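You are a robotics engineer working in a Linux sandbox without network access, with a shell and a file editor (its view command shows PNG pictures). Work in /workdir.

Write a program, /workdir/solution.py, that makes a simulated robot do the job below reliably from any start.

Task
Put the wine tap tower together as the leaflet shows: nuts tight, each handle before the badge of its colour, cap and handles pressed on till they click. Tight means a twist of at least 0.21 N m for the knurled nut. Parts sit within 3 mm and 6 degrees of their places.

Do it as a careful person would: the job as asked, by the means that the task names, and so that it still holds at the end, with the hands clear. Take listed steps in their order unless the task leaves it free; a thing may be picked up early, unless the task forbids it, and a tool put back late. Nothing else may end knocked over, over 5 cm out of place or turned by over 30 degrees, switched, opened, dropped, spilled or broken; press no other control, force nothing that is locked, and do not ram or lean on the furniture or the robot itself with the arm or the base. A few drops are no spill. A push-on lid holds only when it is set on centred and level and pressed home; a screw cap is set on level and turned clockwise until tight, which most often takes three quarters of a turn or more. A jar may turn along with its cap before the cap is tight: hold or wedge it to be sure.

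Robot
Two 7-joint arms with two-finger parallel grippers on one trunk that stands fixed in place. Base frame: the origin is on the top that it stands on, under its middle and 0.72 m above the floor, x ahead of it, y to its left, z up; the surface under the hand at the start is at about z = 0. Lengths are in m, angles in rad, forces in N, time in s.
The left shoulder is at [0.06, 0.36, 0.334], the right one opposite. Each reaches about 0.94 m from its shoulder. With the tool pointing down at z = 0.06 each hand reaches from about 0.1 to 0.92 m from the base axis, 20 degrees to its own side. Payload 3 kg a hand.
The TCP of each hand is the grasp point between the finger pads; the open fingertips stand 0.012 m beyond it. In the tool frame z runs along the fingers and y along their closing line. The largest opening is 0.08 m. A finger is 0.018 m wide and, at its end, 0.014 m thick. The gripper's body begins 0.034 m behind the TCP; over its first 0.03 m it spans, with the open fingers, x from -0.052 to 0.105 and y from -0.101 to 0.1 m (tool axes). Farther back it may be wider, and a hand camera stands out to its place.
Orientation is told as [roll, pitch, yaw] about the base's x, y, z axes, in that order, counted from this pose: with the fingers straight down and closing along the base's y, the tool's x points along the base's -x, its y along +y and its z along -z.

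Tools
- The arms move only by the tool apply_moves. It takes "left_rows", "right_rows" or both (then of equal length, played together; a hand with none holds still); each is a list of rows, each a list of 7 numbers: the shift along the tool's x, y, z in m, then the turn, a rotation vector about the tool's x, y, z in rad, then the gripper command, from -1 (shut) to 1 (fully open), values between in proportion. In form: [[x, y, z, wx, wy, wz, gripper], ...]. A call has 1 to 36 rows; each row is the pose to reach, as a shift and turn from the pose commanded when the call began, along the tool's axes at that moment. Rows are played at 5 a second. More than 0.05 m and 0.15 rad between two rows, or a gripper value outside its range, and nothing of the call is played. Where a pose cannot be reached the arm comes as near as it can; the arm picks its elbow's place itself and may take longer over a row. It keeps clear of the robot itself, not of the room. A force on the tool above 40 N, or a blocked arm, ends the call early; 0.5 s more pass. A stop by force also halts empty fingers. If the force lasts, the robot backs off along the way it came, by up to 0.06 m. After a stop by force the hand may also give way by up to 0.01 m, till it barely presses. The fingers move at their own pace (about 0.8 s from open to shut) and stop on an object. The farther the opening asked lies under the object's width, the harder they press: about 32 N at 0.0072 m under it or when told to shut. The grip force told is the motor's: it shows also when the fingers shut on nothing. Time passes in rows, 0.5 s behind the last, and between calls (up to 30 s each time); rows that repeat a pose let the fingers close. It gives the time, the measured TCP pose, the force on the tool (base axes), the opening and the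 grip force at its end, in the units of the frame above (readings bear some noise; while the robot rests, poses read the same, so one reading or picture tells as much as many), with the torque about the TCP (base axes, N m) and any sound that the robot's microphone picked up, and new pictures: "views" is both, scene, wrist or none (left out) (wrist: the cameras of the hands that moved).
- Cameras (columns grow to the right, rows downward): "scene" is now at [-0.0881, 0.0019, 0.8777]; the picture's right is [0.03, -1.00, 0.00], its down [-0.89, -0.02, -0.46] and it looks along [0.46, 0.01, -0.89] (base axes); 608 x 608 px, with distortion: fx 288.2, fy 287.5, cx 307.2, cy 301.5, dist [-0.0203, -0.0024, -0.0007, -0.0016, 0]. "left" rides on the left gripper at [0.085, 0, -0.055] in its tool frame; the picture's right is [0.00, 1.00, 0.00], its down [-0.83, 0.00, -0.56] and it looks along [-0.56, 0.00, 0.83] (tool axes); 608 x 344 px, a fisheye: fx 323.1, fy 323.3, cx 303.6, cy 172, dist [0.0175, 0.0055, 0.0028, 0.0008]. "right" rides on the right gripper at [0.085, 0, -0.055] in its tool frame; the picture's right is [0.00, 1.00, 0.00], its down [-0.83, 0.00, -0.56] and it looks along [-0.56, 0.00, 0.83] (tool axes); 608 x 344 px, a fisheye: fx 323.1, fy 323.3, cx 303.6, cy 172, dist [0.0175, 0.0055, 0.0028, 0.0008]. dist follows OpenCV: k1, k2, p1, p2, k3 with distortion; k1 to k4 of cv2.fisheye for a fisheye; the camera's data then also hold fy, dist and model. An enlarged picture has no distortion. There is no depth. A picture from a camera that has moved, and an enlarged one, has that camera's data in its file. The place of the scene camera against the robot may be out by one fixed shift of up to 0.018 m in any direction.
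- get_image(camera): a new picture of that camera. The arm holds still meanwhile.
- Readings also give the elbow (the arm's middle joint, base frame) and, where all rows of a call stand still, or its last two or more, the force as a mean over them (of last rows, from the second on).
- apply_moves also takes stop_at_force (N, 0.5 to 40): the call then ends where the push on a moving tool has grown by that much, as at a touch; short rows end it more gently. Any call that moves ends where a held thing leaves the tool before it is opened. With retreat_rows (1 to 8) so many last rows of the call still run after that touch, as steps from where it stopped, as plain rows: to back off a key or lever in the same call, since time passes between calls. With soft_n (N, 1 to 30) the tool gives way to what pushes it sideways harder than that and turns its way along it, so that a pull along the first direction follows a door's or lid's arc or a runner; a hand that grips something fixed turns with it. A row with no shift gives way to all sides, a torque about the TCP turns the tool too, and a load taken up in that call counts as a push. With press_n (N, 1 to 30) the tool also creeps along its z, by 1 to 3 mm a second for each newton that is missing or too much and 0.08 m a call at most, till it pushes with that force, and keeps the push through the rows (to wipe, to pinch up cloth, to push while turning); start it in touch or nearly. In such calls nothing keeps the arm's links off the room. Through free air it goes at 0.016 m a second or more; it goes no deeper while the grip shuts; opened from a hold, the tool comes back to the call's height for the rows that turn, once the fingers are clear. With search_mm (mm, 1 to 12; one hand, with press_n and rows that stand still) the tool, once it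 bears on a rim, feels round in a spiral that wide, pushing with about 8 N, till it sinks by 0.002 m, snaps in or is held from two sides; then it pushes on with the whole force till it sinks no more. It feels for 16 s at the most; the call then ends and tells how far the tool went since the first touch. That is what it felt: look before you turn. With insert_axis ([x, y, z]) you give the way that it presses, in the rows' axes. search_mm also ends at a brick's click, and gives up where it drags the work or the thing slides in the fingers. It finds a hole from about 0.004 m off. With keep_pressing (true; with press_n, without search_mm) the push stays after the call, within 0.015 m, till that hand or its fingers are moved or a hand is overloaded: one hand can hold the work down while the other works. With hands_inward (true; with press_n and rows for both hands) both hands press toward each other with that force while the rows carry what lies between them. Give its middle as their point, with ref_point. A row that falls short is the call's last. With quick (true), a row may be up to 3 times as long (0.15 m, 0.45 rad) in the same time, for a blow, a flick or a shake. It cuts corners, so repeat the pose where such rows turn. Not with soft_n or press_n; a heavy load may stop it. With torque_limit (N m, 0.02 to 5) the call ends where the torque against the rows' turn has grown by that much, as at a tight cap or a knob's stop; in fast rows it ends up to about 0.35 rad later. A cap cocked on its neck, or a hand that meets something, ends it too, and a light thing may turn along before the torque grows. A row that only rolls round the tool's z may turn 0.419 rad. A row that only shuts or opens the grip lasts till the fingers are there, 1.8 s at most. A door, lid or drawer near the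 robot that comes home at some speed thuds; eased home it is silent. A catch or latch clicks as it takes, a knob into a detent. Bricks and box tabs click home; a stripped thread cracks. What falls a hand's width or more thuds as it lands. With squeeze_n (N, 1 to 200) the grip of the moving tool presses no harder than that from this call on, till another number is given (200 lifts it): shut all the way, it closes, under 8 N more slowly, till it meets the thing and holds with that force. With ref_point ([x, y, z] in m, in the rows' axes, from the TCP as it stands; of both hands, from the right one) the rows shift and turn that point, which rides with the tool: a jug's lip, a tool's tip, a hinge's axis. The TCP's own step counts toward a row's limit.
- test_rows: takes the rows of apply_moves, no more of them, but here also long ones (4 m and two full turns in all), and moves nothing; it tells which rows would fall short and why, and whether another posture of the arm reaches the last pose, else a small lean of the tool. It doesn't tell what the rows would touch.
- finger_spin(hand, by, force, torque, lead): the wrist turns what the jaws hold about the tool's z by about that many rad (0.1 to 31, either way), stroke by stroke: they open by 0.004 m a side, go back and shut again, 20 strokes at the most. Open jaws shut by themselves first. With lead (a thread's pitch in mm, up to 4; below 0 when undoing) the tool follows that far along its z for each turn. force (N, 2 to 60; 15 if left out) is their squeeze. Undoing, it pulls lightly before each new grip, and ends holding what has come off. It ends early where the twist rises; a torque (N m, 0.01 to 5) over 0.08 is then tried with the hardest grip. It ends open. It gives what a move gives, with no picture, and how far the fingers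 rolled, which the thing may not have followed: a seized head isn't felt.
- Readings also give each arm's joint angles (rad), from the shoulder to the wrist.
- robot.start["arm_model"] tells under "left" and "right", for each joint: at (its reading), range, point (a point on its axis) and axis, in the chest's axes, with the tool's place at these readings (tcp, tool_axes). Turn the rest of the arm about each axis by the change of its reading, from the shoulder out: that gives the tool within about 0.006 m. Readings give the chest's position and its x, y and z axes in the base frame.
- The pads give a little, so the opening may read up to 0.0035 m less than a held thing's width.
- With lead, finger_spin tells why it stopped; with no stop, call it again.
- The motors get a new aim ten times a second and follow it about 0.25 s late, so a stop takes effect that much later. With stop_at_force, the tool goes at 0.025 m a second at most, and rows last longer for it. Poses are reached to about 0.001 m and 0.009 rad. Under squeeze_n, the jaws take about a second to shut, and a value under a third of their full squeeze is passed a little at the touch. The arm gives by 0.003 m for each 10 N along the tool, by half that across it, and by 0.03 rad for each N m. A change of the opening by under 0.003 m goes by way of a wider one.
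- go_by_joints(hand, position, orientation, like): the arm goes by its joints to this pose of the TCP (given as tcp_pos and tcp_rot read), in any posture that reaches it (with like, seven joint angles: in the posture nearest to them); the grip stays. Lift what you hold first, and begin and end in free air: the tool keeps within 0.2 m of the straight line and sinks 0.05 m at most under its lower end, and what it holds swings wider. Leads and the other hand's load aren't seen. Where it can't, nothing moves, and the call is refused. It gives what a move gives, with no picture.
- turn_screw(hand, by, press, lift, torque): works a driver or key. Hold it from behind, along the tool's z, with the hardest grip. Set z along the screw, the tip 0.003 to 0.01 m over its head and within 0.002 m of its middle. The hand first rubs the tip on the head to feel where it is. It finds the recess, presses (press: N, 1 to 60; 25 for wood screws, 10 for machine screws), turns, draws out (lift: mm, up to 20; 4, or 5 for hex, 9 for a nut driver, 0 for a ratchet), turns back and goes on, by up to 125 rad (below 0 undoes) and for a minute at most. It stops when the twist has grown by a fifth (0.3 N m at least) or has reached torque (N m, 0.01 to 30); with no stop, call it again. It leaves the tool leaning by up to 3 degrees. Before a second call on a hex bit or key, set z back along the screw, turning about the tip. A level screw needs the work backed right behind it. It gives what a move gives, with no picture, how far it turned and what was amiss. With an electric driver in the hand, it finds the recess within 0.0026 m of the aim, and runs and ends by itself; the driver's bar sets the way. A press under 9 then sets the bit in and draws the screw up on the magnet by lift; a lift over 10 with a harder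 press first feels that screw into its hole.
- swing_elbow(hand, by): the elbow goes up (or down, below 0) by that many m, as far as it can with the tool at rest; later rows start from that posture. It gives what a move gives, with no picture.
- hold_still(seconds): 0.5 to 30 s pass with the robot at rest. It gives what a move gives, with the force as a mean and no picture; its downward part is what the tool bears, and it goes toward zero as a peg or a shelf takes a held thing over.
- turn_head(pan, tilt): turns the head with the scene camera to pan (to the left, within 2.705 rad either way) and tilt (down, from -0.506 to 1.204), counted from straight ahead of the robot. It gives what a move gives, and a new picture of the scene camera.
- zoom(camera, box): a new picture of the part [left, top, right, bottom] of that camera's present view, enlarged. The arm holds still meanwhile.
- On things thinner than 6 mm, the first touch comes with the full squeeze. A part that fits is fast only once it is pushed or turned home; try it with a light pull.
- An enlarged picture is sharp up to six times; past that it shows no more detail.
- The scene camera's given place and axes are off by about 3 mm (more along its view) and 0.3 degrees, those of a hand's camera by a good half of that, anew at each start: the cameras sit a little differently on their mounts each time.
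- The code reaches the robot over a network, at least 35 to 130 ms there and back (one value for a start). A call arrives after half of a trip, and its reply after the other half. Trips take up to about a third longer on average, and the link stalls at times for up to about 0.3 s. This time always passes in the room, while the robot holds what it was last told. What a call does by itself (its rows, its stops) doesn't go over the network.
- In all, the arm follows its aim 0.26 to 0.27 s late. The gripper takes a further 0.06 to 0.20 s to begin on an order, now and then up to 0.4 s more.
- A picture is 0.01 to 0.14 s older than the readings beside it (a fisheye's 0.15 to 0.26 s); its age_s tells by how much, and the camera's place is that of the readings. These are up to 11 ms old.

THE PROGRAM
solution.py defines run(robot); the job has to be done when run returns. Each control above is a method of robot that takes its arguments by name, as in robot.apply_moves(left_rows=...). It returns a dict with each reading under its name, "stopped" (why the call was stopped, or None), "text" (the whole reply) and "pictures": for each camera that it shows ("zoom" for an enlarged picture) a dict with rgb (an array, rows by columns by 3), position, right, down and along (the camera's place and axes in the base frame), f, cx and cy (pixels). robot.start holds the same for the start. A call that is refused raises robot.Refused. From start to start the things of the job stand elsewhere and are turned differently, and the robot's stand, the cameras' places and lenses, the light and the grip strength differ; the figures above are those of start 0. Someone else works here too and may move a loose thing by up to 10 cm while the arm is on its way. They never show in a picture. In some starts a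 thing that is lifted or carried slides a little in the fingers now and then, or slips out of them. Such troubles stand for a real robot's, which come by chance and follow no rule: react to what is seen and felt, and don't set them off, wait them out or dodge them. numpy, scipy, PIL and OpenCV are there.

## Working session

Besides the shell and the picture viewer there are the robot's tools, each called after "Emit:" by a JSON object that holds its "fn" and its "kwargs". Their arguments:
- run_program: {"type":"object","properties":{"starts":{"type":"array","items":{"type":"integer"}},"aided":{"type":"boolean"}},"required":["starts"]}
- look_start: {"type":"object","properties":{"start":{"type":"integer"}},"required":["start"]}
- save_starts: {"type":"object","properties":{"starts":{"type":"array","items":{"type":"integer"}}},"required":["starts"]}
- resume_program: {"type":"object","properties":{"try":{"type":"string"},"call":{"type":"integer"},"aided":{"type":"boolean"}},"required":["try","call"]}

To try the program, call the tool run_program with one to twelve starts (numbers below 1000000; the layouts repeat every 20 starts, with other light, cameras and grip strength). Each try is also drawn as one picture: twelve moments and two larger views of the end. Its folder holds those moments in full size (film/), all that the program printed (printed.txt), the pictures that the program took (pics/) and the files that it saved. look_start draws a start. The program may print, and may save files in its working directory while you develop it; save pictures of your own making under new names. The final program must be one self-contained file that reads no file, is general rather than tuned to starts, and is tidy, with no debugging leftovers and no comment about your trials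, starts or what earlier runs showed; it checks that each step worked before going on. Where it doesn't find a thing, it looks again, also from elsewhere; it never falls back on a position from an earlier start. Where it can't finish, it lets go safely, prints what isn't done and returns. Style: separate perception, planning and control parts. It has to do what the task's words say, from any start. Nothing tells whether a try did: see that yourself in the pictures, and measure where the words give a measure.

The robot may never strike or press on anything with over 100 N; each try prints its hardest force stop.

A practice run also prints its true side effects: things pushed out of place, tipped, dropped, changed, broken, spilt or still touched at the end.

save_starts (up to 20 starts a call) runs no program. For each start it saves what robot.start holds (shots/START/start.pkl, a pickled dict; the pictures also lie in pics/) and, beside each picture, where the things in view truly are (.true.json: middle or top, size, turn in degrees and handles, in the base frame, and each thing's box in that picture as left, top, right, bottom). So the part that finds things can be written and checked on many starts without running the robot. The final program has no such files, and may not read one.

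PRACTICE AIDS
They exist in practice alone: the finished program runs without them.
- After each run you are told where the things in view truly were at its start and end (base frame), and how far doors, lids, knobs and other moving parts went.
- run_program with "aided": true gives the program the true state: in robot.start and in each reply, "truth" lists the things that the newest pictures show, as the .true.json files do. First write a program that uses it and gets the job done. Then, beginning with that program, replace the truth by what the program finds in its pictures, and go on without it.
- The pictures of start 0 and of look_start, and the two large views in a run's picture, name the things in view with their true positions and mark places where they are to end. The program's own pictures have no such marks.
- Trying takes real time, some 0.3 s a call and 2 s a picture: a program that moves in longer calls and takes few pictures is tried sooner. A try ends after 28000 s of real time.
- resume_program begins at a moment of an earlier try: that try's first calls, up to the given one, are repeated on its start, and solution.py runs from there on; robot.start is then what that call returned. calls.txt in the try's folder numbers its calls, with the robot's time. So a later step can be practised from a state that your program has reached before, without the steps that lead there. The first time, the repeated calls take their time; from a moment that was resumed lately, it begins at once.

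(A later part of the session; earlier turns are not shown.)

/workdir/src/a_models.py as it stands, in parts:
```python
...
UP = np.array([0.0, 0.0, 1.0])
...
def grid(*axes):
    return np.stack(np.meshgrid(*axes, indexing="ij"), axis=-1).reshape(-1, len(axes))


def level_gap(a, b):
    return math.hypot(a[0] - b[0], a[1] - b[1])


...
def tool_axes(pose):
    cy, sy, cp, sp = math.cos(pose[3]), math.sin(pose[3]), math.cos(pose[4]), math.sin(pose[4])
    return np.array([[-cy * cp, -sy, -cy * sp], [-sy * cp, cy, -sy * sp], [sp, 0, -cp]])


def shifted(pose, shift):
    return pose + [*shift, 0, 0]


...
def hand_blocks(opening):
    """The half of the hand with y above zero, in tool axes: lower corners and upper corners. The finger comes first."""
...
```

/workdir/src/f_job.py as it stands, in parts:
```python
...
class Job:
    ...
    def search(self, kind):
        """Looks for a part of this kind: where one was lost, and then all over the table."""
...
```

```bash
cd /workdir && cat > /tmp/t.py <<'E'
__name__='x'
exec(open('/workdir/dev/dry.py').read())
import re
def dist(p,c):
    low,high=hand_blocks(0.039); P=np.concatenate([grid(*[np.linspace(a,b,5) for a,b in zip(l,h)]) for l,h in zip(low,high)]); P=np.concatenate([P,P*[1,-1,1]])
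    W=p[:3]+P@tool_axes(p).T; d=np.hypot(W[:,0]-c[0],W[:,1]-c[1]); i=d.argmin()
    cam=p[:3]+tool_axes(p)@[0.085,0,-0.055]
    return d[i],W[i,2],level_gap(cam,c),cam[2]
rows=[]
for f in glob.glob('/workdir/runs/02[89]*/printed.txt'):
    L=open(f).read().splitlines(); last=None
    for l in L:
        m=re.search(r'choose left nut \[([^\]]*)\]',l)
        if m: last=np.array(m[1].split(),float)
        m=re.search(r'barred left \[([^\]]*)\]',l)
        if m:
            p=np.array(m[1].split(),float)
            if p[1]<0: rows.append((0,*p,*dist(p,(0.06,-0.36)))); last=None
        if 'inhand nut' in l and last is not None:
            p=shifted(last,0.036*UP); rows.append((1,*p,*dist(p,(0.06,-0.36)))); last=None
        if 'fingers met' in l or 'cannot come' in l: print(f,l)
for ok,p in ((0,[0.248,-0.296,0.1,0,0]),(1,[0.248,-0.296,0.17,0,0]),(1,[0.248,-0.27,0.066,0,0])): p=np.array(p,float); rows.append((ok,*p,*dist(p,(0.06,-0.36))))
rows=np.unique(np.round(rows,3),axis=0)
np.set_printoptions(precision=3)
rows=rows[rows[:,6].argsort()]
print(rows[(rows[:,6]<0.122)])
E
python3 /tmp/t.py
```

```text
/workdir/runs/029_start3/printed.txt   the fingers met something on their way round the washer
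[[ 1.     0.248 -0.296  0.066  2.8    0.2    0.085  0.203  0.259  0.137]
 [ 0.     0.25  -0.296  0.066  0.2    0.     0.088  0.15   0.117  0.121]
 [ 1.     0.243 -0.296  0.066 -0.4   -0.1    0.089  0.21   0.141  0.112]
 [ 0.     0.24  -0.299  0.067  0.4    0.2    0.089  0.13   0.118  0.138]
 [ 0.     0.237 -0.296  0.068  0.     0.2    0.09   0.131  0.123  0.139]
 [ 0.     0.248 -0.296  0.066  0.     0.     0.091  0.15   0.121  0.121]
 [ 0.     0.248 -0.296  0.1    0.     0.     0.091  0.184  0.121  0.155]
 [ 0.     0.244 -0.296  0.066  0.     0.1    0.091  0.119  0.123  0.129]
 [ 1.     0.244 -0.295  0.066 -0.4   -0.1    0.091  0.21   0.142  0.112]
 [ 1.     0.245 -0.297  0.067 -0.4   -0.1    0.091  0.211  0.142  0.113]
 [ 1.     0.248 -0.296  0.17   0.     0.     0.091  0.254  0.121  0.225]
 [ 0.     0.237 -0.294  0.068  0.     0.2    0.091  0.131  0.124  0.139]
 [ 0.     0.245 -0.297  0.067  0.     0.1    0.092  0.12   0.123  0.13 ]
 [ 0.     0.244 -0.295  0.066  0.     0.1    0.092  0.119  0.123  0.129]
 [ 1.     0.24  -0.245  0.066 -0.6   -0.2    0.095  0.163  0.197  0.103]
 [ 1.     0.238 -0.347  0.067  0.6    0.3    0.095  0.14   0.127  0.145]
 [ 1.     0.237 -0.296  0.068 -0.4    0.     0.097  0.218  0.138  0.123]
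 [ 1.     0.236 -0.357  0.067  0.6    0.3    0.097  0.14   0.127  0.145]
 [ 1.     0.237 -0.294  0.068 -0.4    0.     0.097  0.218  0.14   0.123]
 [ 1.     0.239 -0.353  0.067  0.6    0.3    0.098  0.14   0.129  0.145]
 [ 0.     0.24  -0.299  0.067 -0.2    0.1    0.098  0.12   0.128  0.13 ]
 [ 1.     0.24  -0.356  0.065  0.6    0.3    0.1    0.138  0.131  0.143]
 [ 1.     0.244 -0.299  0.067 -0.2    0.1    0.101  0.12   0.131  0.13 ]
 [ 1.     0.245 -0.348  0.067  0.6    0.3    0.102  0.14   0.134  0.145]
 [ 1.     0.248 -0.352  0.068  0.6    0.2    0.102  0.131  0.132  0.139]
 [ 1.     0.263 -0.346  0.066 -2.6    0.2    0.104  0.203  0.27   0.137]
 [ 1.     0.251 -0.352  0.066  0.6    0.2    0.105  0.129  0.135  0.137]
 [ 1.     0.253 -0.348  0.067  0.6    0.2    0.106  0.13   0.136  0.138]
 [ 1.     0.248 -0.27   0.066  0.     0.     0.107  0.15   0.137  0.121]
 [ 1.     0.249 -0.292  0.067 -0.2    0.     0.107  0.151  0.136  0.122]
 [ 1.     0.265 -0.247  0.066  0.2   -0.3    0.107  0.113  0.144  0.093]
 [ 1.     0.27  -0.293  0.067  3.     0.3    0.108  0.196  0.28   0.145]
 [ 1.     0.258 -0.352  0.066  0.6    0.1    0.108  0.119  0.138  0.129]
 [ 1.     0.257 -0.242  0.067  0.2   -0.2    0.109  0.127  0.144  0.104]
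 [ 1.     0.248 -0.243  0.068  0.4    0.     0.109  0.152  0.138  0.123]
 [ 1.     0.261 -0.35   0.068  0.6    0.1    0.111  0.121  0.14   0.131]
 [ 1.     0.239 -0.299  0.067 -2.8    0.2    0.112  0.204  0.261  0.138]
 [ 1.     0.24  -0.246  0.067 -0.4    0.1    0.116  0.12   0.18   0.13 ]
 [ 1.     0.238 -0.236  0.067  0.2    0.2    0.121  0.13   0.153  0.138]]
```

```bash
cd /workdir && for s in 8 14 15 16; do echo "== $s"; grep -v '^\s*$' runs/029_start$s/printed.txt | grep -A14 "left the tool\|thud" | grep -v "^\[ *[0-9]* *[0-9.]*\]       \(washer\|nut\|.* handle\|lever\) .* ttilt 0$" | cut -c1-170 | head -46; done
```

```text
== 8
[ 326  621.6]    > heard: thud
[ 326  621.6]    > stopped (left hand): the held thing left the tool; the commanded pose is now the measured one
  the washer slipped out of the fingers
[ 331  629.8]   mounted washer [333.8, 94.6, 206.7] tilt 0.2 sc 0.53 | err [-0.2, -88.4, -1.3] ttilt 0 d [-0.6, 0.8, -1.3]
[ 336  635.9]   mounted washer [333.7, 93.8, 204.7] tilt 0.1 sc 0.62 | err [-0.3, -89.2, -3.3] ttilt 0 d [-0.7, -0.0, -3.3]
[ 339  640.1]   mounted washer [333.8, 93.1, 205.7] tilt 0.0 sc 0.52 | err [-0.2, -89.9, -2.3] ttilt 0 d [-0.6, -0.7, -2.3]
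[ 342  645.3]   mounted washer [333.7, 94.5, 204.9] tilt 0.1 sc 0.50 | err [-0.3, -88.5, -3.1] ttilt 0 d [-0.7, 0.6, -3.1]
  the washer is not in its place
[ 349  653.7] survey [340.1, 109.1, 274.2] 35.4s
[ 349  653.7] choose left washer [0.306 0.439 0.027 0.    0.4  ] cost 1.35 4.3s
[ 355  690.6]   again washer [304.2, 438.0, 13.3] tilt 0.0 sc 0.97 | err [0.2, 0.0, 1.3] ttilt 0 moved [-1.2, -1.3, -1.7]
[ 363  705.0]   inhand washer [333.4, 93.6, 275.4] tilt 0.2 sc 0.61 | err [-0.6, 0.6, 1.4] ttilt 0 d [-0.2, 0.3, 0.2]
[ 364  707.3]   feel False tcp [334.8, 92.3, 263.0] foot [334.0, 93.5, 247.9] F [1.0, 0.3, 0.0] w 0.0192
[ 365  712.0]   feel True tcp [335.7, 93.0, 220.8] foot [334.9, 94.3, 205.7] F [0.1, 0.8, 0.6] w 0.0192
[ 369  715.7]   mounted washer [334.8, 94.4, 209.7] tilt 0.0 sc 0.71 | err [-0.2, 0.4, 1.7] ttilt 0 d [0.4, 0.5, 1.7]
--
[ 806 1639.5]    > heard: thud
[ 806 1639.5]    > stopped (right hand): the held thing left the tool; the commanded pose is now the measured one
  the pink handle slipped out of the fingers
  the pink handle is not in its place
[ 816 1652.8] survey [373.1, -137.9, 299.3] 45.3s
[ 831 1722.4] survey [370.7, -317.1, 20.6] 39.0s
[ 831 1722.4]       pink handle [364.2, -324.9, 20.5] tilt 86.7 sc 0.91 | err [0.2, -0.9, 1.5] ttilt 86
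  no hand can bring a pink handle to its place
  no hand can bring a pink handle to its place
  no hand can bring a pink handle to its place
  no hand can bring a pink handle to its place
  no hand can bring a pink handle to its place
  no hand can bring a pink handle to its place
  no hand can bring a pink handle to its place
== 14
[ 169  297.3]    > heard: thud
  the nut slipped out of the fingers
  the nut is not in its place
[ 179  313.5] survey [243.9, -295.2, 237.1] 34.5s
[ 179  313.5] choose left nut [ 0.257 -0.242  0.031  0.2   -0.2  ] cost 2.32 5.7s
[ 186  353.2]   again nut [258.3, -242.2, 18.1] tilt 0.0 sc 0.83 | err [0.3, 0.8, -0.9] ttilt 0 moved [0.8, -0.1, -1.0]
[ 200  371.6]   inhand nut [333.4, 183.5, 278.6] tilt 0.2 sc 0.61 | err [0.4, 1.5, -0.4] ttilt 3 d [-0.1, 0.7, -1.5]
[ 203  375.5]   feel False tcp [333.8, 182.0, 270.9] foot [333.7, 182.8, 245.8] F [0.0, -0.2, -1.3] w 0.0303
== 15
[  97  199.9]    > stopped (right hand): the held thing left the tool; the commanded pose is now the measured one
  the cap slipped out of the fingers
  the cap is not in its place
[ 108  215.0] survey [404.3, -283.3, 83.6] 33.9s
[ 120  391.9]    reach_any left False 0 0.0s []
[ 123  394.6] survey [600.5, 51.1, 32.4] 23.7s
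[ 130  428.2] survey [394.1, -257.4, 32.4] 34.6s
== 16
[  90  164.9]    > stopped in row 8 (right hand): the held thing left the tool; the commanded pose is now the measured one
  the cap slipped out of the fingers
  the cap is not in its place
[ 102  182.9] survey [401.4, -249.5, 61.2] 39.0s
[ 102  182.9]       cap [400.7, -249.7, 29.7] tilt 0.0 sc 1.07
[ 102  182.9] choose right cap [ 0.401 -0.25   0.046 -0.6    0.1  ] cost 1.35 3.1s
[ 109  219.9]   again cap [401.1, -249.2, 29.8] tilt 0.0 sc 0.89 moved [0.4, 0.6, 0.0]
--
[ 657 1162.4]    > heard: thud
[ 657 1162.4]    > stopped (left hand): the held thing left the tool; the commanded pose is now the measured one
  the nut slipped out of the fingers
[ 662 1170.4]   mounted nut [333.2, -82.2, 228.6] tilt 0.3 sc 0.12 | err [-0.8, -88.2, 22.6] ttilt 0 d [-0.8, -0.9, 16.6]
[ 665 1178.6]   mounted nut [334.5, -80.5, 215.7] tilt 0.2 sc 0.14 | err [0.5, -86.5, 9.7] ttilt 0 d [0.6, 0.8, 3.7]
[ 668 1182.6]   mounted nut [334.6, -80.4, 243.1] tilt 0.2 sc 0.23 | err [0.6, -86.4, 37.1] ttilt 0 d [0.7, 0.9, 31.1]
[ 671 1187.7]   mounted nut [334.6, -80.7, 220.0] tilt 0.1 sc 0.20 | err [0.6, -86.7, 14.0] ttilt 0 d [0.6, 0.6, 8.0]
  the nut is not in its place
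[ 679 1199.4] survey [332.6, -88.0, 274.8] 42.0s
[ 692 1394.7]    reach_any left False 0 0.0s []
[ 695 1397.4] survey [621.3, 79.4, 19.0] 35.1s
[ 701 1435.0] survey [363.7, 256.2, 19.0] 42.0s
  no hand can bring a nut to its place
```

```bash
cd /workdir && wc -l src/*.py && cat src/a_models.py
```

```text
  275 src/a_models.py
  253 src/b_vision.py
  211 src/c_find.py
  429 src/d_plan.py
  152 src/e_ctrl.py
  482 src/f_job.py
 1802 total
"""Puts the wine tap tower together in the order of its leaflet.

The file has five parts: models of the things, perception, planning, control and the job.
Lengths are in metres, profiles of round things in millimetres.
"""
import heapq
import math
from dataclasses import dataclass, field, replace
from functools import partial
from itertools import islice

import cv2
import numpy as np
from scipy.ndimage import gaussian_filter1d
from scipy.optimize import least_squares, linear_sum_assignment
from scipy.spatial import cKDTree
from scipy.spatial.transform import Rotation

UP = np.array([0.0, 0.0, 1.0])


class Trouble(Exception):
    """A step did not work out."""


def unit(vector):
    return vector / np.linalg.norm(vector, axis=-1, keepdims=True)


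def dot(a, b):
    return (a * b).sum(axis=-1, keepdims=True)


def swung(vector, axis, angle):
    """A vector turned about an axis that stands square to it."""
    return np.cos(angle) * vector + np.sin(angle) * np.cross(axis, vector)


def wrapped(angle):
    return (angle + math.pi) % (2 * math.pi) - math.pi


def turn(rotation_vector):
    return Rotation.from_rotvec(rotation_vector).as_matrix()


def frame_along(axis):
    """Some right-handed axes, as columns, whose z is the given axis."""
    x = unit(np.cross(np.eye(3)[np.argmin(np.abs(axis))], axis))
    return np.stack([x, np.cross(axis, x), axis], axis=1)


def span(reach, step):
    count = int(round(reach / step))
    return np.arange(-count, count + 1) * step


def grid(*axes):
    return np.stack(np.meshgrid(*axes, indexing="ij"), axis=-1).reshape(-1, len(axes))


def level_gap(a, b):
    return math.hypot(a[0] - b[0], a[1] - b[1])


# ======================================================================================
# Models of the things
# ======================================================================================

def circle(radius, height, angles):
    return np.stack([radius * np.cos(angles), radius * np.sin(angles), np.full_like(angles, height)], axis=1)


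def skin(profile, spacing):
    """Points all over the surface that a profile sweeps round the z axis."""
    rings = []
    for corner, side in zip(profile, np.roll(profile, -1, axis=0) - profile):
        for share in np.arange(0, 1, spacing / np.linalg.norm(side)):
            radius, height = corner + share * side
            count = max(1, math.ceil(2 * math.pi * radius / spacing))
            rings.append(circle(radius, height, np.arange(count) * 2 * math.pi / count))
    return np.concatenate(rings)


class Shape:
    """A turned body. Its profile (radius, height) runs from the foot outward, up and back in."""

    CELL = 0.0002
    SPACING = 0.0012

    def __init__(self, profile, creases):
        """creases: the corners of the profile that show as a line even inside the silhouette."""
        self.profile = np.array(profile, float) / 1000
        self.creases = creases
        self.radius, self.height = self.profile.max(axis=0)
        self.sides = np.roll(self.profile, -1, axis=0) - self.profile
        self.normals = unit(self.sides[:, ::-1] * [1, -1])
        section = np.zeros((round(self.height / self.CELL) + 2, round(self.radius / self.CELL) + 2), np.uint8)
        cv2.fillPoly(section, [np.round(self.profile / self.CELL).astype(np.int32)], 1)
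        self.section = cv2.erode(section, np.ones((3, 3), np.uint8)).astype(bool)
        cloud = np.random.default_rng(0).uniform([-self.radius, -self.radius, 0], [self.radius, self.radius, self.height], (4000, 3))
        self.core = cloud[self.contains(cloud)][:60]
        self.skin = skin(self.profile, max(0.003, self.radius / 6))

    def contains(self, points):
        row = np.round(points[..., 2] / self.CELL).astype(int)
        column = np.round(np.hypot(points[..., 0], points[..., 1]) / self.CELL).astype(int)
        within = (row >= 0) & (row < self.section.shape[0]) & (column < self.section.shape[1])
        return within & self.section[row * within, column * within]

    def outline(self, eye):
        """The points of the lines that an eye sees on the body, and the lines' directions there."""
        distance, bearing = math.hypot(eye[0], eye[1]) + 1e-9, math.atan2(eye[1], eye[0])
        points, tangents = [], []
        for index, (radius, height) in enumerate(self.profile):
            side, normal = self.sides[index], self.normals[index]
            if radius > 0:
                count = math.ceil(2 * math.pi * radius / self.SPACING)
                angles = np.arange(count) * 2 * math.pi / count
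                sight = np.stack([distance * np.cos(angles - bearing) - radius, np.full(count, eye[2] - height)], axis=1)
                before, after = sight @ self.normals[index - 1] > 0, sight @ normal > 0
                angles = angles[before | after if index in self.creases else before ^ after]
                points.append(circle(radius, height, angles))
                tangents.append(circle(1.0, 0.0, angles + math.pi / 2))
            if abs(normal[0]) > 1e-6 and radius + abs(side[0]) > 0:
                cosine = (radius - normal[1] * (eye[2] - height) / normal[0]) / distance
                count = round(np.linalg.norm(side) / self.SPACING)
                if abs(cosine) < 1 and count:
                    along = self.profile[index] + (np.arange(count)[:, None] + 0.5) / count * side
                    for angle in (bearing + math.acos(cosine), bearing - math.acos(cosine)):
                        plane = np.array([[math.cos(angle), math.sin(angle), 0], UP])
                        points.append(along @ plane)
                        tangents.append(np.tile(unit(side) @ plane, (count, 1)))
        points, tangents = np.concatenate(points), np.concatenate(tangents)
        steps = np.geomspace(0.0008, self.height + 2 * self.radius, 40)
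        hidden = self.contains(points[:, None] + unit(eye - points)[:, None] * steps[:, None]).any(axis=1)
        return points[~hidden], tangents[~hidden]


class Rim:
    """The flat, ring-shaped end of a tube; its foot is the middle of that ring."""

    height = 0.0

    def __init__(self, *radii):
        self.radius = max(radii) / 1000
        angles = np.linspace(0, 2 * math.pi, 60, endpoint=False)
        self.lines = (np.concatenate([circle(radius / 1000, 0.0, angles) for radius in radii]),
                      np.concatenate([circle(1.0, 0.0, angles + math.pi / 2) for _ in radii]))
        self.core = circle(np.mean(radii) / 1000, 0.0, angles[::3])

    def outline(self, _eye):
        return self.lines


@dataclass(frozen=True, eq=False)
class Kind:
    name: str
    shape: Shape
    colour: str
    grip_height: float = 0.0    # where along its axis the pads take it
    grip_width: float = 0.0
    seat: float = 0.0           # the height of its foot over the rim that it is put on
    sunk: float = 0.0           # how much of its foot its holder hides
    bore: float = 0.0           # the height at which its hole for the lever begins
    clicks: bool = False


COLOURS = ("green", "yellow", "pink", "red")
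LEVER = Kind("lever", Shape([(0, 0), (5.8, 0), (7.5, 2), (7.5, 9), (6.7, 10.3), (6.7, 12.7), (7.4, 14), (7.4, 22), (4.15, 22),
                             (4.15, 57.4), (3, 59), (0, 59)], creases=(7, 10)),
             "brass", grip_height=0.048, grip_width=0.008, seat=-0.022, sunk=0.015)
WASHER = Kind("washer", Shape([(5.4, 0), (9.7, 0), (10.15, 0.5), (10.15, 7.5), (9.7, 8), (5.4, 8), (4.6, 7.2), (4.6, 0.8)],
                              creases=(3, 4, 5, 6)),
              "white", grip_height=0.004, grip_width=0.020)
NUT = Kind("nut", Shape([(11.3, 0), (15, 0), (16, 1), (16, 19), (13, 22), (4.95, 22), (4.95, 19), (11.3, 19)], creases=(0, 4, 5)),
           "steel", grip_height=0.021, grip_width=0.0315, seat=-0.003, bore=0.019)
CAP = Kind("cap", Shape([(0, 0), (32, 0), (34.4, 3), (34.4, 11), (39, 11), (39, 14), (26, 20), (12, 21.6), (7, 22), (7, 25),
                         (11.9, 27.8), (11.9, 39), (9, 42), (0, 42)], creases=(5, 12)),
           "steel", grip_height=0.035, grip_width=0.024, seat=-0.011, sunk=0.012, clicks=True)
HANDLE_SHAPE = Shape([(0, 0), (8.85, 0), (8.85, 9), (8.85, 20), (11, 42), (12.15, 60), (12.65, 69), (11.35, 75.3), (6.4, 79), (0, 80)],
                     creases=(2,))
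HANDLES = {colour: Kind(f"{colour} handle", HANDLE_SHAPE, colour, grip_height=0.065, grip_width=0.0245, seat=0.017,
                        sunk=0.010, clicks=True) for colour in COLOURS}
KINDS = (CAP, LEVER, WASHER, NUT, *HANDLES.values())
TAP = Kind("tap", Rim(11.0, 8.93), "steel")
COLUMN = Kind("column", Rim(38.0, 35.0), "steel")

TAP_HEIGHT, TAP_SPACING = 0.204, 0.088
COLUMN_HEIGHT, COLUMN_SETBACK = 0.232, 0.100
BADGE_HEIGHT, BADGE_SETBACK = 0.211, 0.056
TRAY_HEIGHT = 0.008
THREAD_LEAD, THREAD_LENGTH = 0.002, 0.006


@dataclass(eq=False)
class Body:
    """A thing of some kind at some place."""
    kind: Kind
    foot: np.ndarray
    axis: np.ndarray = field(default_factory=UP.copy)
    sunk: float = 0.0
    score: float = 0.0

    def at(self, height):
        return self.foot + height * self.axis

    @property
    def middle(self):
        return self.at(self.kind.shape.height / 2)

    @property
    def tip(self):
        return self.at(self.kind.shape.height)

    @property
    def tilt(self):
        return math.acos(np.clip(self.axis[2], -1, 1))

    def place(self, points):
        return self.foot + points @ frame_along(self.axis).T

    def hides(self, eye, points):
        steps = np.arange(0.0005, 0.07, 0.001)[:, None]
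        return self.kind.shape.contains((points[:, None] + unit(eye - points)[:, None] * steps - self.foot) @ frame_along(self.axis)).any(axis=1)

    def moved(self, shift, rotation=np.eye(3), pivot=np.zeros(3)):
        return replace(self, foot=pivot + shift + rotation @ (self.foot - pivot), axis=rotation @ self.axis)


@dataclass
class Tower:
    taps: list          # from left to right
    column: Body
    colours: list       # of the badge behind each tap

    @property
    def axes(self):
        """Columns: toward its back, toward its left, up."""
        left = unit((self.taps[0].foot - self.taps[-1].foot) * [1, 1, 0])
        return np.stack([np.cross(left, UP), left, UP], axis=1)


# A pose of a hand is [x, y, z, yaw, pitch]. Its fingers always close along a level line, and a
# pitch above zero raises its camera.

def tool_axes(pose):
    cy, sy, cp, sp = math.cos(pose[3]), math.sin(pose[3]), math.cos(pose[4]), math.sin(pose[4])
    return np.array([[-cy * cp, -sy, -cy * sp], [-sy * cp, cy, -sy * sp], [sp, 0, -cp]])


def shifted(pose, shift):
    return pose + [*shift, 0, 0]


def offset(pose, origin):
    """What has to be added to the origin to give the pose, the shorter way round."""
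    return np.concatenate([pose[:3] - origin[:3], wrapped(pose[3:] - origin[3:])])


def hand_blocks(opening):
    """The half of the hand with y above zero, in tool axes: lower corners and upper corners. The finger comes first."""
    inner = opening / 2
    blocks = np.array([[(-0.009, inner, -0.007), (0.009, inner + 0.014, 0.012)],
                       [(-0.010, inner + 0.005, -0.016), (0.010, inner + 0.021, -0.007)],
                       [(-0.011, inner + 0.002, -0.034), (0.011, inner + 0.026, -0.016)],
                       [(-0.022, 0, -0.050), (0.022, 0.106, -0.031)],
                       [(-0.033, 0, -0.106), (0.033, 0.106, -0.050)],
                       [(-0.055, 0, -0.084), (-0.029, 0.019, -0.039)],
                       [(0.069, 0, -0.084), (0.111, 0.016, -0.042)],
                       [(0.028, 0, -0.097), (0.080, 0.010, -0.058)],
                       [(-0.048, 0, -0.150), (0.048, 0.092, -0.106)]])
    return blocks[:, 0], blocks[:, 1]
```

```bash
cd /workdir && cat src/b_vision.py
```

```text
# ======================================================================================
# Perception: pictures and the fitting of models to them
# ======================================================================================

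LIKE_SHADES = ({"brass", "yellow"}, {"pink", "red"}, {"white", "steel"}, {"green"})


class View:
    """An undistorted picture. error: the camera's true shift and turn from its given place, in its own axes."""

    def __init__(self, picture, error, screens):
        """Each of the screens tells which points some known thing hides from an eye."""
        self.rgb = np.asarray(picture["rgb"])
        self.focus, self.centre = picture["f"], np.array([picture["cx"], picture["cy"]])
        self.given_eye = np.asarray(picture["position"], float)
        self.given_axes = np.stack([picture["right"], picture["down"], picture["along"]], axis=1)
        self.screens = screens
        self.tone = np.log(self.rgb.astype(np.float32) + 20)
        self._edges, self._colours = {}, {}
        self.correct(error)

    def correct(self, error):
        self.eye = self.given_eye + self.given_axes @ error[:3]
        self.axes = self.given_axes @ turn(error[3:])

    def pixel(self, points):
        local = (points - self.eye) @ self.axes
        return self.centre + self.focus * local[..., :2] / np.maximum(local[..., 2:], 1e-3)

    def on_level(self, pixels, height):
        """Where the rays through these pixels come down to that height."""
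        flat = (np.asarray(pixels, float) - self.centre) / self.focus
        rays = np.concatenate([flat, np.ones_like(flat[..., :1])], axis=-1) @ self.axes.T
        return self.eye + rays * (height - self.eye[2]) / np.minimum(rays[..., 2:], -0.05)

    def scale(self, point):
        """Pixels to the metre at a point."""
        return self.focus / max((point - self.eye) @ self.axes[:, 2], 1e-3)

    def shows(self, pixels, border=3):
        return ((pixels >= border) & (pixels < np.array(self.rgb.shape[1::-1]) - border)).all(axis=-1)

    def edges(self, blur):
        """For each pixel the direction of its edge, as cosine and sine of the doubled angle; faint edges count less."""
        blur = 2 ** (round(2 * math.log2(max(blur, 1))) / 2)
        if blur not in self._edges:
            down, right = np.gradient(cv2.GaussianBlur(self.tone, (0, 0), blur) * np.float32(blur), axis=(0, 1))
            xx, yy, xy = (right * right).sum(-1), (down * down).sum(-1), (right * down).sum(-1)
            self._edges[blur] = np.stack([xx - yy, 2 * xy], axis=-1) / (xx + yy + 0.04 ** 2)[..., None]
        return self._edges[blur]

    def colour(self, name):
        """Which pixels have this colour."""
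        if name not in self._colours:
            hsv = cv2.cvtColor(cv2.GaussianBlur(self.rgb, (0, 0), 1).astype(np.float32) / 255, cv2.COLOR_RGB2HSV)
            hue, saturation, value = (hsv[..., 0] + 90) % 360 - 90, hsv[..., 1], hsv[..., 2]
            self._colours[name] = {
                "brass": (hue > 22) & (hue < 62) & ((saturation > 0.58) & (value > 0.1) | (hue > 41) & (saturation > 0.25) & (value > 0.6)),
                "yellow": (hue > 28) & (hue < 68) & (saturation > 0.68) & (value > 0.2),
                "green": (hue > 80) & (hue < 175) & (saturation > 0.3),
                "red": (hue > -25) & (hue < 16) & (saturation > 0.65),
                "pink": (hue > -50) & (hue < 14) & (saturation > 0.25) & (saturation <= 0.65) & (value > 0.25),
                "white": (saturation < 0.42) & (value > 0.33),
                "steel": (saturation < 0.42) & (value > 0.2),
            }[name]
        return self._colours[name]

    def look_up(self, image, pixels):
        column, row = np.moveaxis(np.round(pixels).astype(int), -1, 0)
        return image[np.clip(row, 0, image.shape[0] - 1), np.clip(column, 0, image.shape[1] - 1)]

    def outline(self, body, whole=False):
        """The points of the body's lines that are in sight (or all of them), and the lines' normals in the picture."""
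        axes = frame_along(body.axis)
        local, tangents = body.kind.shape.outline((self.eye - body.foot) @ axes)
        points = body.foot + local @ axes.T
        pixels = self.pixel(points)
        strokes = self.pixel(points + 1e-4 * tangents @ axes.T) - pixels
        normals = unit(strokes[:, ::-1] * [1, -1] + 1e-12)
        lengths = np.minimum(1.3e4 * np.linalg.norm(strokes, axis=1) / self.scale(body.middle), 1)
        evenly = np.diff(np.floor(np.cumsum(lengths)), prepend=0) > 0
        seen = evenly & (local[:, 2] >= body.sunk)
        if not whole:
            seen &= self.shows(pixels)
            for screen in self.screens:
                seen &= ~screen(self.eye, points)
        return points[seen], normals[seen]

    def agreement(self, pixels, normals, blur):
        """How well edges run through these pixels as the normals say, from -1 to 1."""
        wanted = np.stack([normals[:, 0] ** 2 - normals[:, 1] ** 2, 2 * normals[:, 0] * normals[:, 1]], axis=1)
        return np.einsum("...nk,nk->...", self.look_up(self.edges(blur), pixels), wanted) / len(normals)

    def coloured(self, body, shifts=np.zeros(2)):
        """The share of the body, moved by so many pixels, that shows its colour."""
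        core = body.kind.shape.core
        points = body.place(core[core[:, 2] >= body.sunk])
        return self.look_up(self.colour(body.kind.colour), self.pixel(points) + shifts[..., None, :]).mean(axis=-1)

    def spill(self, body):
        """The share of a thin band round the body that shows its colour, too."""
        points, normals = self.outline(body)
        aside = 0.0012 * normals @ self.axes[:, :2].T
        band = np.concatenate([points + aside, points - aside])[::3]
        band = band[~body.hides(self.eye, band + 0.02 * unit(band - self.eye))]
        return self.look_up(self.colour(body.kind.colour), self.pixel(band)).sum() / (len(band) + 1)

    def trace(self, body, reach):
        """Pairs points of the body's lines with the edges that lie within reach of them."""
        points, normals = self.outline(body)
        reach = max(reach * self.scale(body.middle), 2.5)
        steps = np.linspace(-1.5 * reach, 1.5 * reach, 49)
        pixels = self.pixel(points)
        if not len(points):
            return points, normals, pixels
        lines = pixels[:, None] + normals[:, None] * steps[:, None]
        sideways = normals[:, None, ::-1] * [1, -1]
        tones = sum(cv2.remap(self.rgb, (lines + side * sideways).astype(np.float32), None, cv2.INTER_LINEAR,
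                              borderMode=cv2.BORDER_REPLICATE).astype(np.float32) for side in (-2, -1, 0, 1, 2)) / 5
        pitch = steps[1] - steps[0]
        smooth = max(1.5, 0.8 / pitch)
        slope = np.linalg.norm(gaussian_filter1d(tones, smooth, axis=1, order=1), axis=-1) * smooth
        contrast = slope / (gaussian_filter1d(tones.mean(axis=-1), smooth, axis=1) + 30)
        left, middle, right = slope[:, :-2], slope[:, 1:-1], slope[:, 2:]
        merit = ((middle >= left) & (middle > right)) * np.sqrt(contrast[:, 1:-1]) * np.exp(-(steps[1:-1] / reach) ** 2)
        rows, best = np.arange(len(points)), merit.argmax(axis=1)
        left, middle, right = left[rows, best], middle[rows, best], right[rows, best]
        offset = steps[best + 1] + pitch * np.clip(0.5 * (left - right) / (left - 2 * middle + right - 1e-9), -1, 1)
        found = (merit[rows, best] > 0) & (contrast[rows, best + 1] > 0.02) & (np.abs(offset) < reach)
        return points[found], normals[found], (pixels + normals * offset[:, None])[found]

    def misfit(self, points, normals, pixels):
        """How far points lie from their edges, in metres."""
        return ((self.pixel(points) - pixels) * normals).sum(axis=1) * ((points - self.eye) @ self.axes[:, 2]) / self.focus


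def rate(body, views):
    """How well the pictures bear out that the body is there, from about 0 to 1."""
    scores = []
    for view in views:
        points, normals = view.outline(body)
        if len(points) > 15:
            scores.append(view.agreement(view.pixel(points), normals, 0.0003 * view.scale(body.middle)))
    return float(np.mean(scores)) if scores else 0.0


def best_shift(body, views, shifts, step):
    """The body, moved by that one of the shifts which suits the pictures best. step: how far apart the shifts lie."""
    total = np.zeros(len(shifts))
    for view in views:
        points, normals = view.outline(body)
        if len(points) > 15:
            few = slice(None, None, math.ceil(len(points) / 120))
            total += view.agreement(view.pixel(points[few] + shifts[:, None]), normals[few], 0.5 * step * view.scale(body.middle))
    return replace(body.moved(shifts[total.argmax()]), score=total.max() / len(views))


def solve(misfits, doubt, tolerance):
    """The change that brings the misfits down. doubt: how large each of its numbers is likely to be."""
    def residuals(change):
        errors = misfits(change * doubt) / tolerance
        return np.concatenate([np.sign(errors) * np.sqrt(np.log1p(errors ** 2)) * 0.35, change])
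    return least_squares(residuals, np.zeros(len(doubt)), max_nfev=15).x * doubt


def refine(body, views, doubt, axes=np.eye(3), pivot=None, reaches=(0.0012, 0.0007, 0.0004, 0.0003)):
    """Fits the body to the edges. doubt: how far it may be shifted along, and turned about, the given axes."""
    pivot = body.middle if pivot is None else pivot
    fitted, change = body, np.zeros(6)
    for reach in reaches:
        traces = [view.trace(fitted, reach) for view in views]
        if sum(len(points) for points, _, _ in traces) < 10:
            break
        back = turn(axes @ change[3:])
        traces = [((points - pivot - axes @ change[:3]) @ back, *rest) for points, *rest in traces]

        def misfits(trial):
            rotation, origin = turn(axes @ trial[3:]), pivot + axes @ trial[:3]
            return np.concatenate([view.misfit(origin + points @ rotation.T, *rest) for view, (points, *rest) in zip(views, traces)])

        change = solve(misfits, np.array(doubt), reach / 4)
        fitted = body.moved(axes @ change[:3], turn(axes @ change[3:]), pivot)
    return replace(fitted, score=rate(fitted, views))


def calibrate(views, body, camera_doubt, body_doubt):
    """Finds a camera's error, and the body's place, from its pictures of that one upright body."""
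    sightings = [refine(best_shift(body, [view], grid(span(0.012, 0.0005), span(0.012, 0.0005), [0]), 0.0005), [view],
                        [0.002, 0.002, 0.002, 1e-6, 1e-6, 1e-6]) for view in views]
    traces = [(view, view.trace(seen, 0.0003), seen.foot) for view, seen in zip(views, sightings) if seen.score > 0.45]
    if len(traces) < 4:
        raise Trouble(f"the hand's camera does not find the {body.kind.name}")

    def misfits(change):
        for view in views:
            view.correct(change[:6])
        return np.concatenate([view.misfit(points - foot + body.foot + change[6:], *rest) for view, (points, *rest), foot in traces])

    doubt = np.array([*camera_doubt, *body_doubt])
    change = least_squares(lambda trial: np.concatenate([misfits(trial * doubt) / 0.0003, trial]), np.zeros(9), loss="soft_l1").x * doubt
    if np.median(np.abs(misfits(change))) > 0.0003:
        raise Trouble("the pictures of the hand's camera do not agree")
    return change[:6], body.moved(change[6:])


def sweep(view, model, least):
    """All places in the picture, at the model's height and attitude, where it may be; the best first."""
    cell, height = 0.04, model.middle[2]
    rows, columns = view.rgb.shape[:2]
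    corners = view.on_level(grid([0, columns], [0, rows]), height)
    low, high = np.maximum(corners.min(axis=0), -0.9), np.minimum(corners.max(axis=0), 0.9)
    found = []
    for x, y in grid(np.arange(low[0], high[0] + cell, cell), np.arange(low[1], high[1] + cell, cell)):
        body = model.moved(np.array([x, y, height]) - model.middle)
        origin, scale = view.pixel(body.middle), view.scale(body.middle)
        if not view.shows(origin, -cell * scale / 2):
            continue
        step = max(0.001, 1 / scale)
        shifts = grid(span(cell / 2, step), span(cell / 2, step), [0])
        slides = view.pixel(body.middle + shifts) - origin
        if not view.look_up(view.colour(body.kind.colour), origin + 1.5 * slides[::7]).any():
            continue
        likely = view.shows(origin + slides, body.kind.shape.radius * scale) & (view.coloured(body, slides) > 0.4)
        if likely.any():
            points, normals = view.outline(body, whole=True)
            few = slice(None, None, math.ceil(len(points) / 90))
            scores = view.agreement(view.pixel(points[few]) + slides[likely, None], normals[few], 0.5 * step * scale)
            shifts = shifts[likely]
            while scores.max() > least:
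                best = shifts[scores.argmax()]
                found.append(replace(body.moved(best), score=scores.max()))
                scores[np.linalg.norm(shifts - best, axis=1) < 0.015] = 0
    return apart(found)


def apart(bodies):
    """The best of the bodies, without those that are only poorer sightings of the same things."""
    kept = []
    for body in sorted(bodies, key=lambda body: -body.score):
        if not any(same_thing(body, other) for other in kept):
            kept.append(body)
    return kept


def same_thing(one, other):
    a, b = (np.linspace(body.foot, body.tip, 7)[:, :2] for body in (one, other))
    gaps = np.linalg.norm(a[:, None] - b, axis=-1)
    if not any({one.kind.colour, other.kind.colour} <= shades for shades in LIKE_SHADES):
        return max(gaps.min(axis=0).max(), gaps.min(axis=1).max()) < 0.012
    small, large = sorted(body.kind.shape.radius for body in (one, other))
    return gaps.min() < 0.8 * (large + min(small, 0.008))
```

```bash
cd /workdir && cat src/c_find.py
```

```text
# ======================================================================================
# Perception: finding the things
# ======================================================================================

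FIXED = 1e-6        # the doubt of a number that is known
SEEN = 0.62         # the rating from which a part counts as found


def find_tower(view):
    """The tower, as a round opening with a row of four taps before it, or None."""
    rims = sweep(view, Body(TAP, TAP_HEIGHT * UP), 0.55)
    best, chosen = 0.0, None
    for column in sweep(view, Body(COLUMN, COLUMN_HEIGHT * UP), 0.5)[:5] if len(rims) >= 4 else ():
        for yaw in span(math.pi / 2, 0.02):
            places = column.foot + grid([-COLUMN_SETBACK], TAP_SPACING * (1.5 - np.arange(4)), [0]) @ turn(yaw * UP).T
            taps = [min(rims, key=lambda rim: level_gap(rim.foot, place)) for place in places]
            merit = column.score + sum(tap.score for tap in taps)
            if merit > best and all(level_gap(tap.foot, place) < 0.009 for tap, place in zip(taps, places)):
                best, chosen = merit, Tower(taps, column, [])
    if chosen is None:
        return None
    badge = grid([BADGE_SETBACK], span(0.028, 0.004), BADGE_HEIGHT - TAP_HEIGHT + span(0.01, 0.002)) @ chosen.axes.T
    shares = np.array([[view.look_up(view.colour(colour), view.pixel(tap.foot + badge)).mean() for colour in COLOURS]
                       for tap in chosen.taps])
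    taps, colours = linear_sum_assignment(shares, maximize=True)
    chosen.colours = [COLOURS[colour] for colour in colours]
    return chosen if np.sort(shares[taps, colours])[1] > 0.2 else None


def headings(count, tilt):
    angles = np.arange(count) * 2 * math.pi / count
    return circle(math.sin(tilt), math.cos(tilt), angles)


def tilted(body, axis):
    """The body turned about its middle."""
    return replace(body, foot=body.middle - axis * body.kind.shape.height / 2, axis=axis)


def attitudes(kind, fallen):
    """The ways in which a part may rest on a tray."""
    upright = Body(kind, TRAY_HEIGHT * UP, sunk=kind.sunk)
    if not fallen:
        return [upright]
    axes = list(headings(32 if kind.shape.height > 0.05 else 12, math.pi / 2))
    if kind is NUT:
        axes.append(-UP)
    if kind is CAP:
        axes = list(headings(12, 2.3))
    bodies = [tilted(replace(upright, sunk=0.0), axis) for axis in axes]
    return [upright] + [body.moved((TRAY_HEIGHT - lowest(body)) * UP) for body in bodies]


def lowest(body):
    return body.place(body.kind.shape.skin)[:, 2].min()


def candidates(view, kinds, fallen, least):
    found = []
    for kind in kinds:
        found += apart([body for model in attitudes(kind, fallen) for body in sweep(view, model, least)])[:8]
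    return sorted(found, key=lambda body: -body.score)


def poses_like(body):
    """The part as it is thought to rest; a washer may just as well lie flat or lean on something."""
    if body.kind is WASHER and body.tilt < 0.9:
        return [tilted(body, axis) for axis in (UP.copy(), body.axis, *headings(8, 0.5))]
    return [body]


def fit_resting(body, views, shifts, step, reaches):
    """The resting part, looked for round these shifts. Standing upright is taken to be a little likelier than leaning."""
    def merit(fit):
        return fit.score + 0.015 * (fit.tilt < 0.1)

    starts = [best_shift(start, views, shifts, step) for start in poses_like(body)]
    fits = [refine(start, views, [0.003] * 3 + [0.15 if start.tilt > 0.9 else 0.05 if start.tilt > 0.1 else 0.01] * 3, reaches=reaches)
            for start in sorted(starts, key=merit)[-4:]]
    fit = max(fits, key=merit)
    if fit.kind is WASHER and fit.axis[2] < 0:
        fit = tilted(fit, -fit.axis)
    return tilted(fit, UP.copy()) if fit.tilt < 0.12 else fit


def locate(body, views):
    """Height and attitude of a part that the first of the pictures shows."""
    sight = views[0].eye - body.middle
    shifts = grid(span(0.002, 0.001), span(0.002, 0.001), [0])[:, None] + np.arange(-0.012, 0.024, 0.0015)[:, None] * sight / sight[2]
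    fit = fit_resting(body, views, shifts.reshape(-1, 3), 0.001, (0.002, 0.001, 0.0005))
    return tilted(fit, UP.copy()) if fit.kind is WASHER and fit.tilt < 0.4 else fit


def find_parts(views, kinds, fallen):
    """The loose parts that two pictures from different places show."""
    found = []
    for pair in (views, views[::-1]):
        sure = [body for body in found if body.score > 0.85]
        for guess in candidates(pair[0], kinds, fallen, 0.45):
            if not any(level_gap(guess.middle, body.middle) < 0.012 for body in sure if body.kind is guess.kind):
                body = locate(guess, pair)
                shares = [view.coloured(body) for view in views]
                like_a_grille = body.tilt > 0.9 and body.kind.colour in ("white", "steel")
                if body.score > (0.8 if like_a_grille else SEEN) and max(shares) > 0.4 and lowest(body) > -0.004:
                    found.append(replace(body, score=body.score + 0.1 * np.mean(shares)))
    return apart(found)


def find_again(body, view):
    """The part in a close picture, if it is still within a few millimetres of where it was; else None."""
    sight = unit(view.eye - body.middle)
    for depth in (0.002, 0.01):
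        moved = [best_shift(body.moved(nearer * sight), [view], grid(span(0.008, 0.0007), span(0.008, 0.0007), [0]), 0.0007)
                 for nearer in span(depth, 0.002)]
        fits = [fit_resting(start, [view], grid(span(0.002, 0.0005), span(0.002, 0.0005), [0]), 0.0005, (0.0008, 0.0005, 0.0003, 0.0003))
                for start in sorted(moved, key=lambda start: -start.score)[:3]]
        fit = max(fits, key=lambda fit: fit.score)
        if fit.score > 0.8:
            break
    return fit if fit.score > 0.55 and view.coloured(fit) > 0.3 else None


def find_mounted(body, view):
    """The part on the tower, in its place or stuck above it."""
    shifts = grid(span(0.0007, 0.0007), span(0.0007, 0.0007), span(0.003, 0.0005))
    starts = [best_shift(body.moved(rise * UP), [view], shifts, 0.0005) for rise in np.arange(0, 0.045, 0.006)]
    if body.kind is LEVER:
        fits = [refine(start, [view], [0.0004, 0.0004, 0.001, 0.03, 0.03, FIXED], pivot=start.foot) for start in starts]
    else:
        fits = [refine(start, [view], [0.0004, 0.0004, 0.002, 0.01, 0.01, FIXED], reaches=(0.0006, 0.0004, 0.0003)) for start in starts]
    return max(fits, key=lambda fit: fit.score - 3 * abs(fit.foot[2] - body.foot[2]))


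def in_place(seen, wanted):
    return np.linalg.norm(seen.foot - wanted.foot) < 0.0022 and seen.tilt < 0.08


def find_in_hand(body, view, position, axes, bias):
    """The held part. It may have slid down or, which is less likely by the bias, have turned between the pads."""
    expected = len(view.outline(body)[0])
    level = np.stack([np.cross(axes[:, 1], UP), axes[:, 1], UP], axis=1)

    def merit(fit):
        evidence = fit.score * min(1.0, len(view.outline(fit)[0]) / (0.85 * expected + 1))
        return (evidence + 0.2 * view.coloured(fit) - 0.4 * view.spill(fit) - 0.15 * math.acos(min(1.0, fit.axis @ body.axis))
                - 5 * np.linalg.norm(fit.at(body.kind.grip_height) - body.at(body.kind.grip_height)))

    def best(starts, *spans):
        return max((best_shift(start, [view], grid(*spans) @ level.T, 0.0005) for start in starts), key=merit)

    fine = span(0.0006, 0.0003)
    slid = best((body.moved(-drop * UP) for drop in np.arange(-0.006, 0.025, 0.001)), fine, fine, span(0.0005, 0.00025))
    if slid.score + bias > 0.8:
        return slid
    turned = best((start.moved(np.zeros(3), turn(angle * axes[:, 1]), position) for angle in span(0.6, 0.04) for start in (body, slid)),
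                  span(0.002, 0.0004), fine[::2], span(0.003, 0.0005))
    return turned if merit(turned) > merit(slid) + bias / 3 else slid


def behind_fingers(position, axes, opening):
    """A function that tells which points the fingers hide from an eye."""
    low, high = (corners[:3] for corners in hand_blocks(opening))
    low, high = np.concatenate([low, low * [1, -1, 1]]), np.concatenate([high, high * [1, -1, 1]])
    low, high = np.minimum(low, high) - 0.0006, np.maximum(low, high) + 0.0006

    def screen(eye, points):
        start, rays = (eye - position) @ axes, (points - eye) @ axes + 1e-12
        one, other = (low - start) / rays[:, None], (high - start) / rays[:, None]
        enter, leave = np.minimum(one, other).max(axis=2), np.maximum(one, other).min(axis=2)
        return ((enter < leave) & (enter < 1) & (leave > 0)).any(axis=1)
    return screen


class Cameras:
    """Takes enlarged pictures of places, and keeps the errors of the cameras' mounts."""

    def __init__(self, link, arms):
        self.link, self.arms = link, arms
        self.errors = {name: np.zeros(6) for name in ("scene", *arms)}
        self.lenses = {}
        for name in self.errors:
            self.note(name, link.robot.start["pictures"][name])

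    def carrier(self, name):
        return (self.arms[name].position, self.arms[name].axes) if name in self.arms else (np.zeros(3), np.eye(3))

    def note(self, name, picture):
        position, axes = self.carrier(name)
        self.lenses[name] = (picture, (picture["position"] - position) @ axes,
                             axes.T @ np.stack([picture["right"], picture["down"], picture["along"]], axis=1))

    def turn_head(self, pan, tilt):
        self.note("scene", self.link.call("turn_head", pan=pan, tilt=tilt)["pictures"]["scene"])

    def view(self, name, target, radius, known=()):
        """A picture of what lies within that radius of the target. known: bodies that may hide some of it."""
        picture, mount, mount_axes = self.lenses[name]
        position, axes = self.carrier(name)
        x, y, z = (target - position - axes @ mount) @ axes @ mount_axes
        fisheye, off = picture.get("model") == "fisheye", math.hypot(x, y) + 1e-9
        stretch = math.atan2(off, z) / off if fisheye else 1 / max(z, 0.05)
        size = np.array(picture["rgb"].shape[1::-1])
        half = int(np.clip(picture["f"] * radius / math.hypot(off, z) * (1 if fisheye else 1.1), 40, size.min() // 2))
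        middle = np.clip(np.array([picture["cx"], picture["cy"]]) + picture["f"] * stretch * np.array([x, y]), half, size - half)
        box = [int(edge) for edge in (*(middle - half), *(middle + half))]
        screens = [body.hides for body in known]
        if name in self.arms:
            screens.append(behind_fingers(position, axes, self.arms[name].width))
        return View(self.link.call("zoom", camera=name, box=box)["pictures"]["zoom"], self.errors[name], screens)
```

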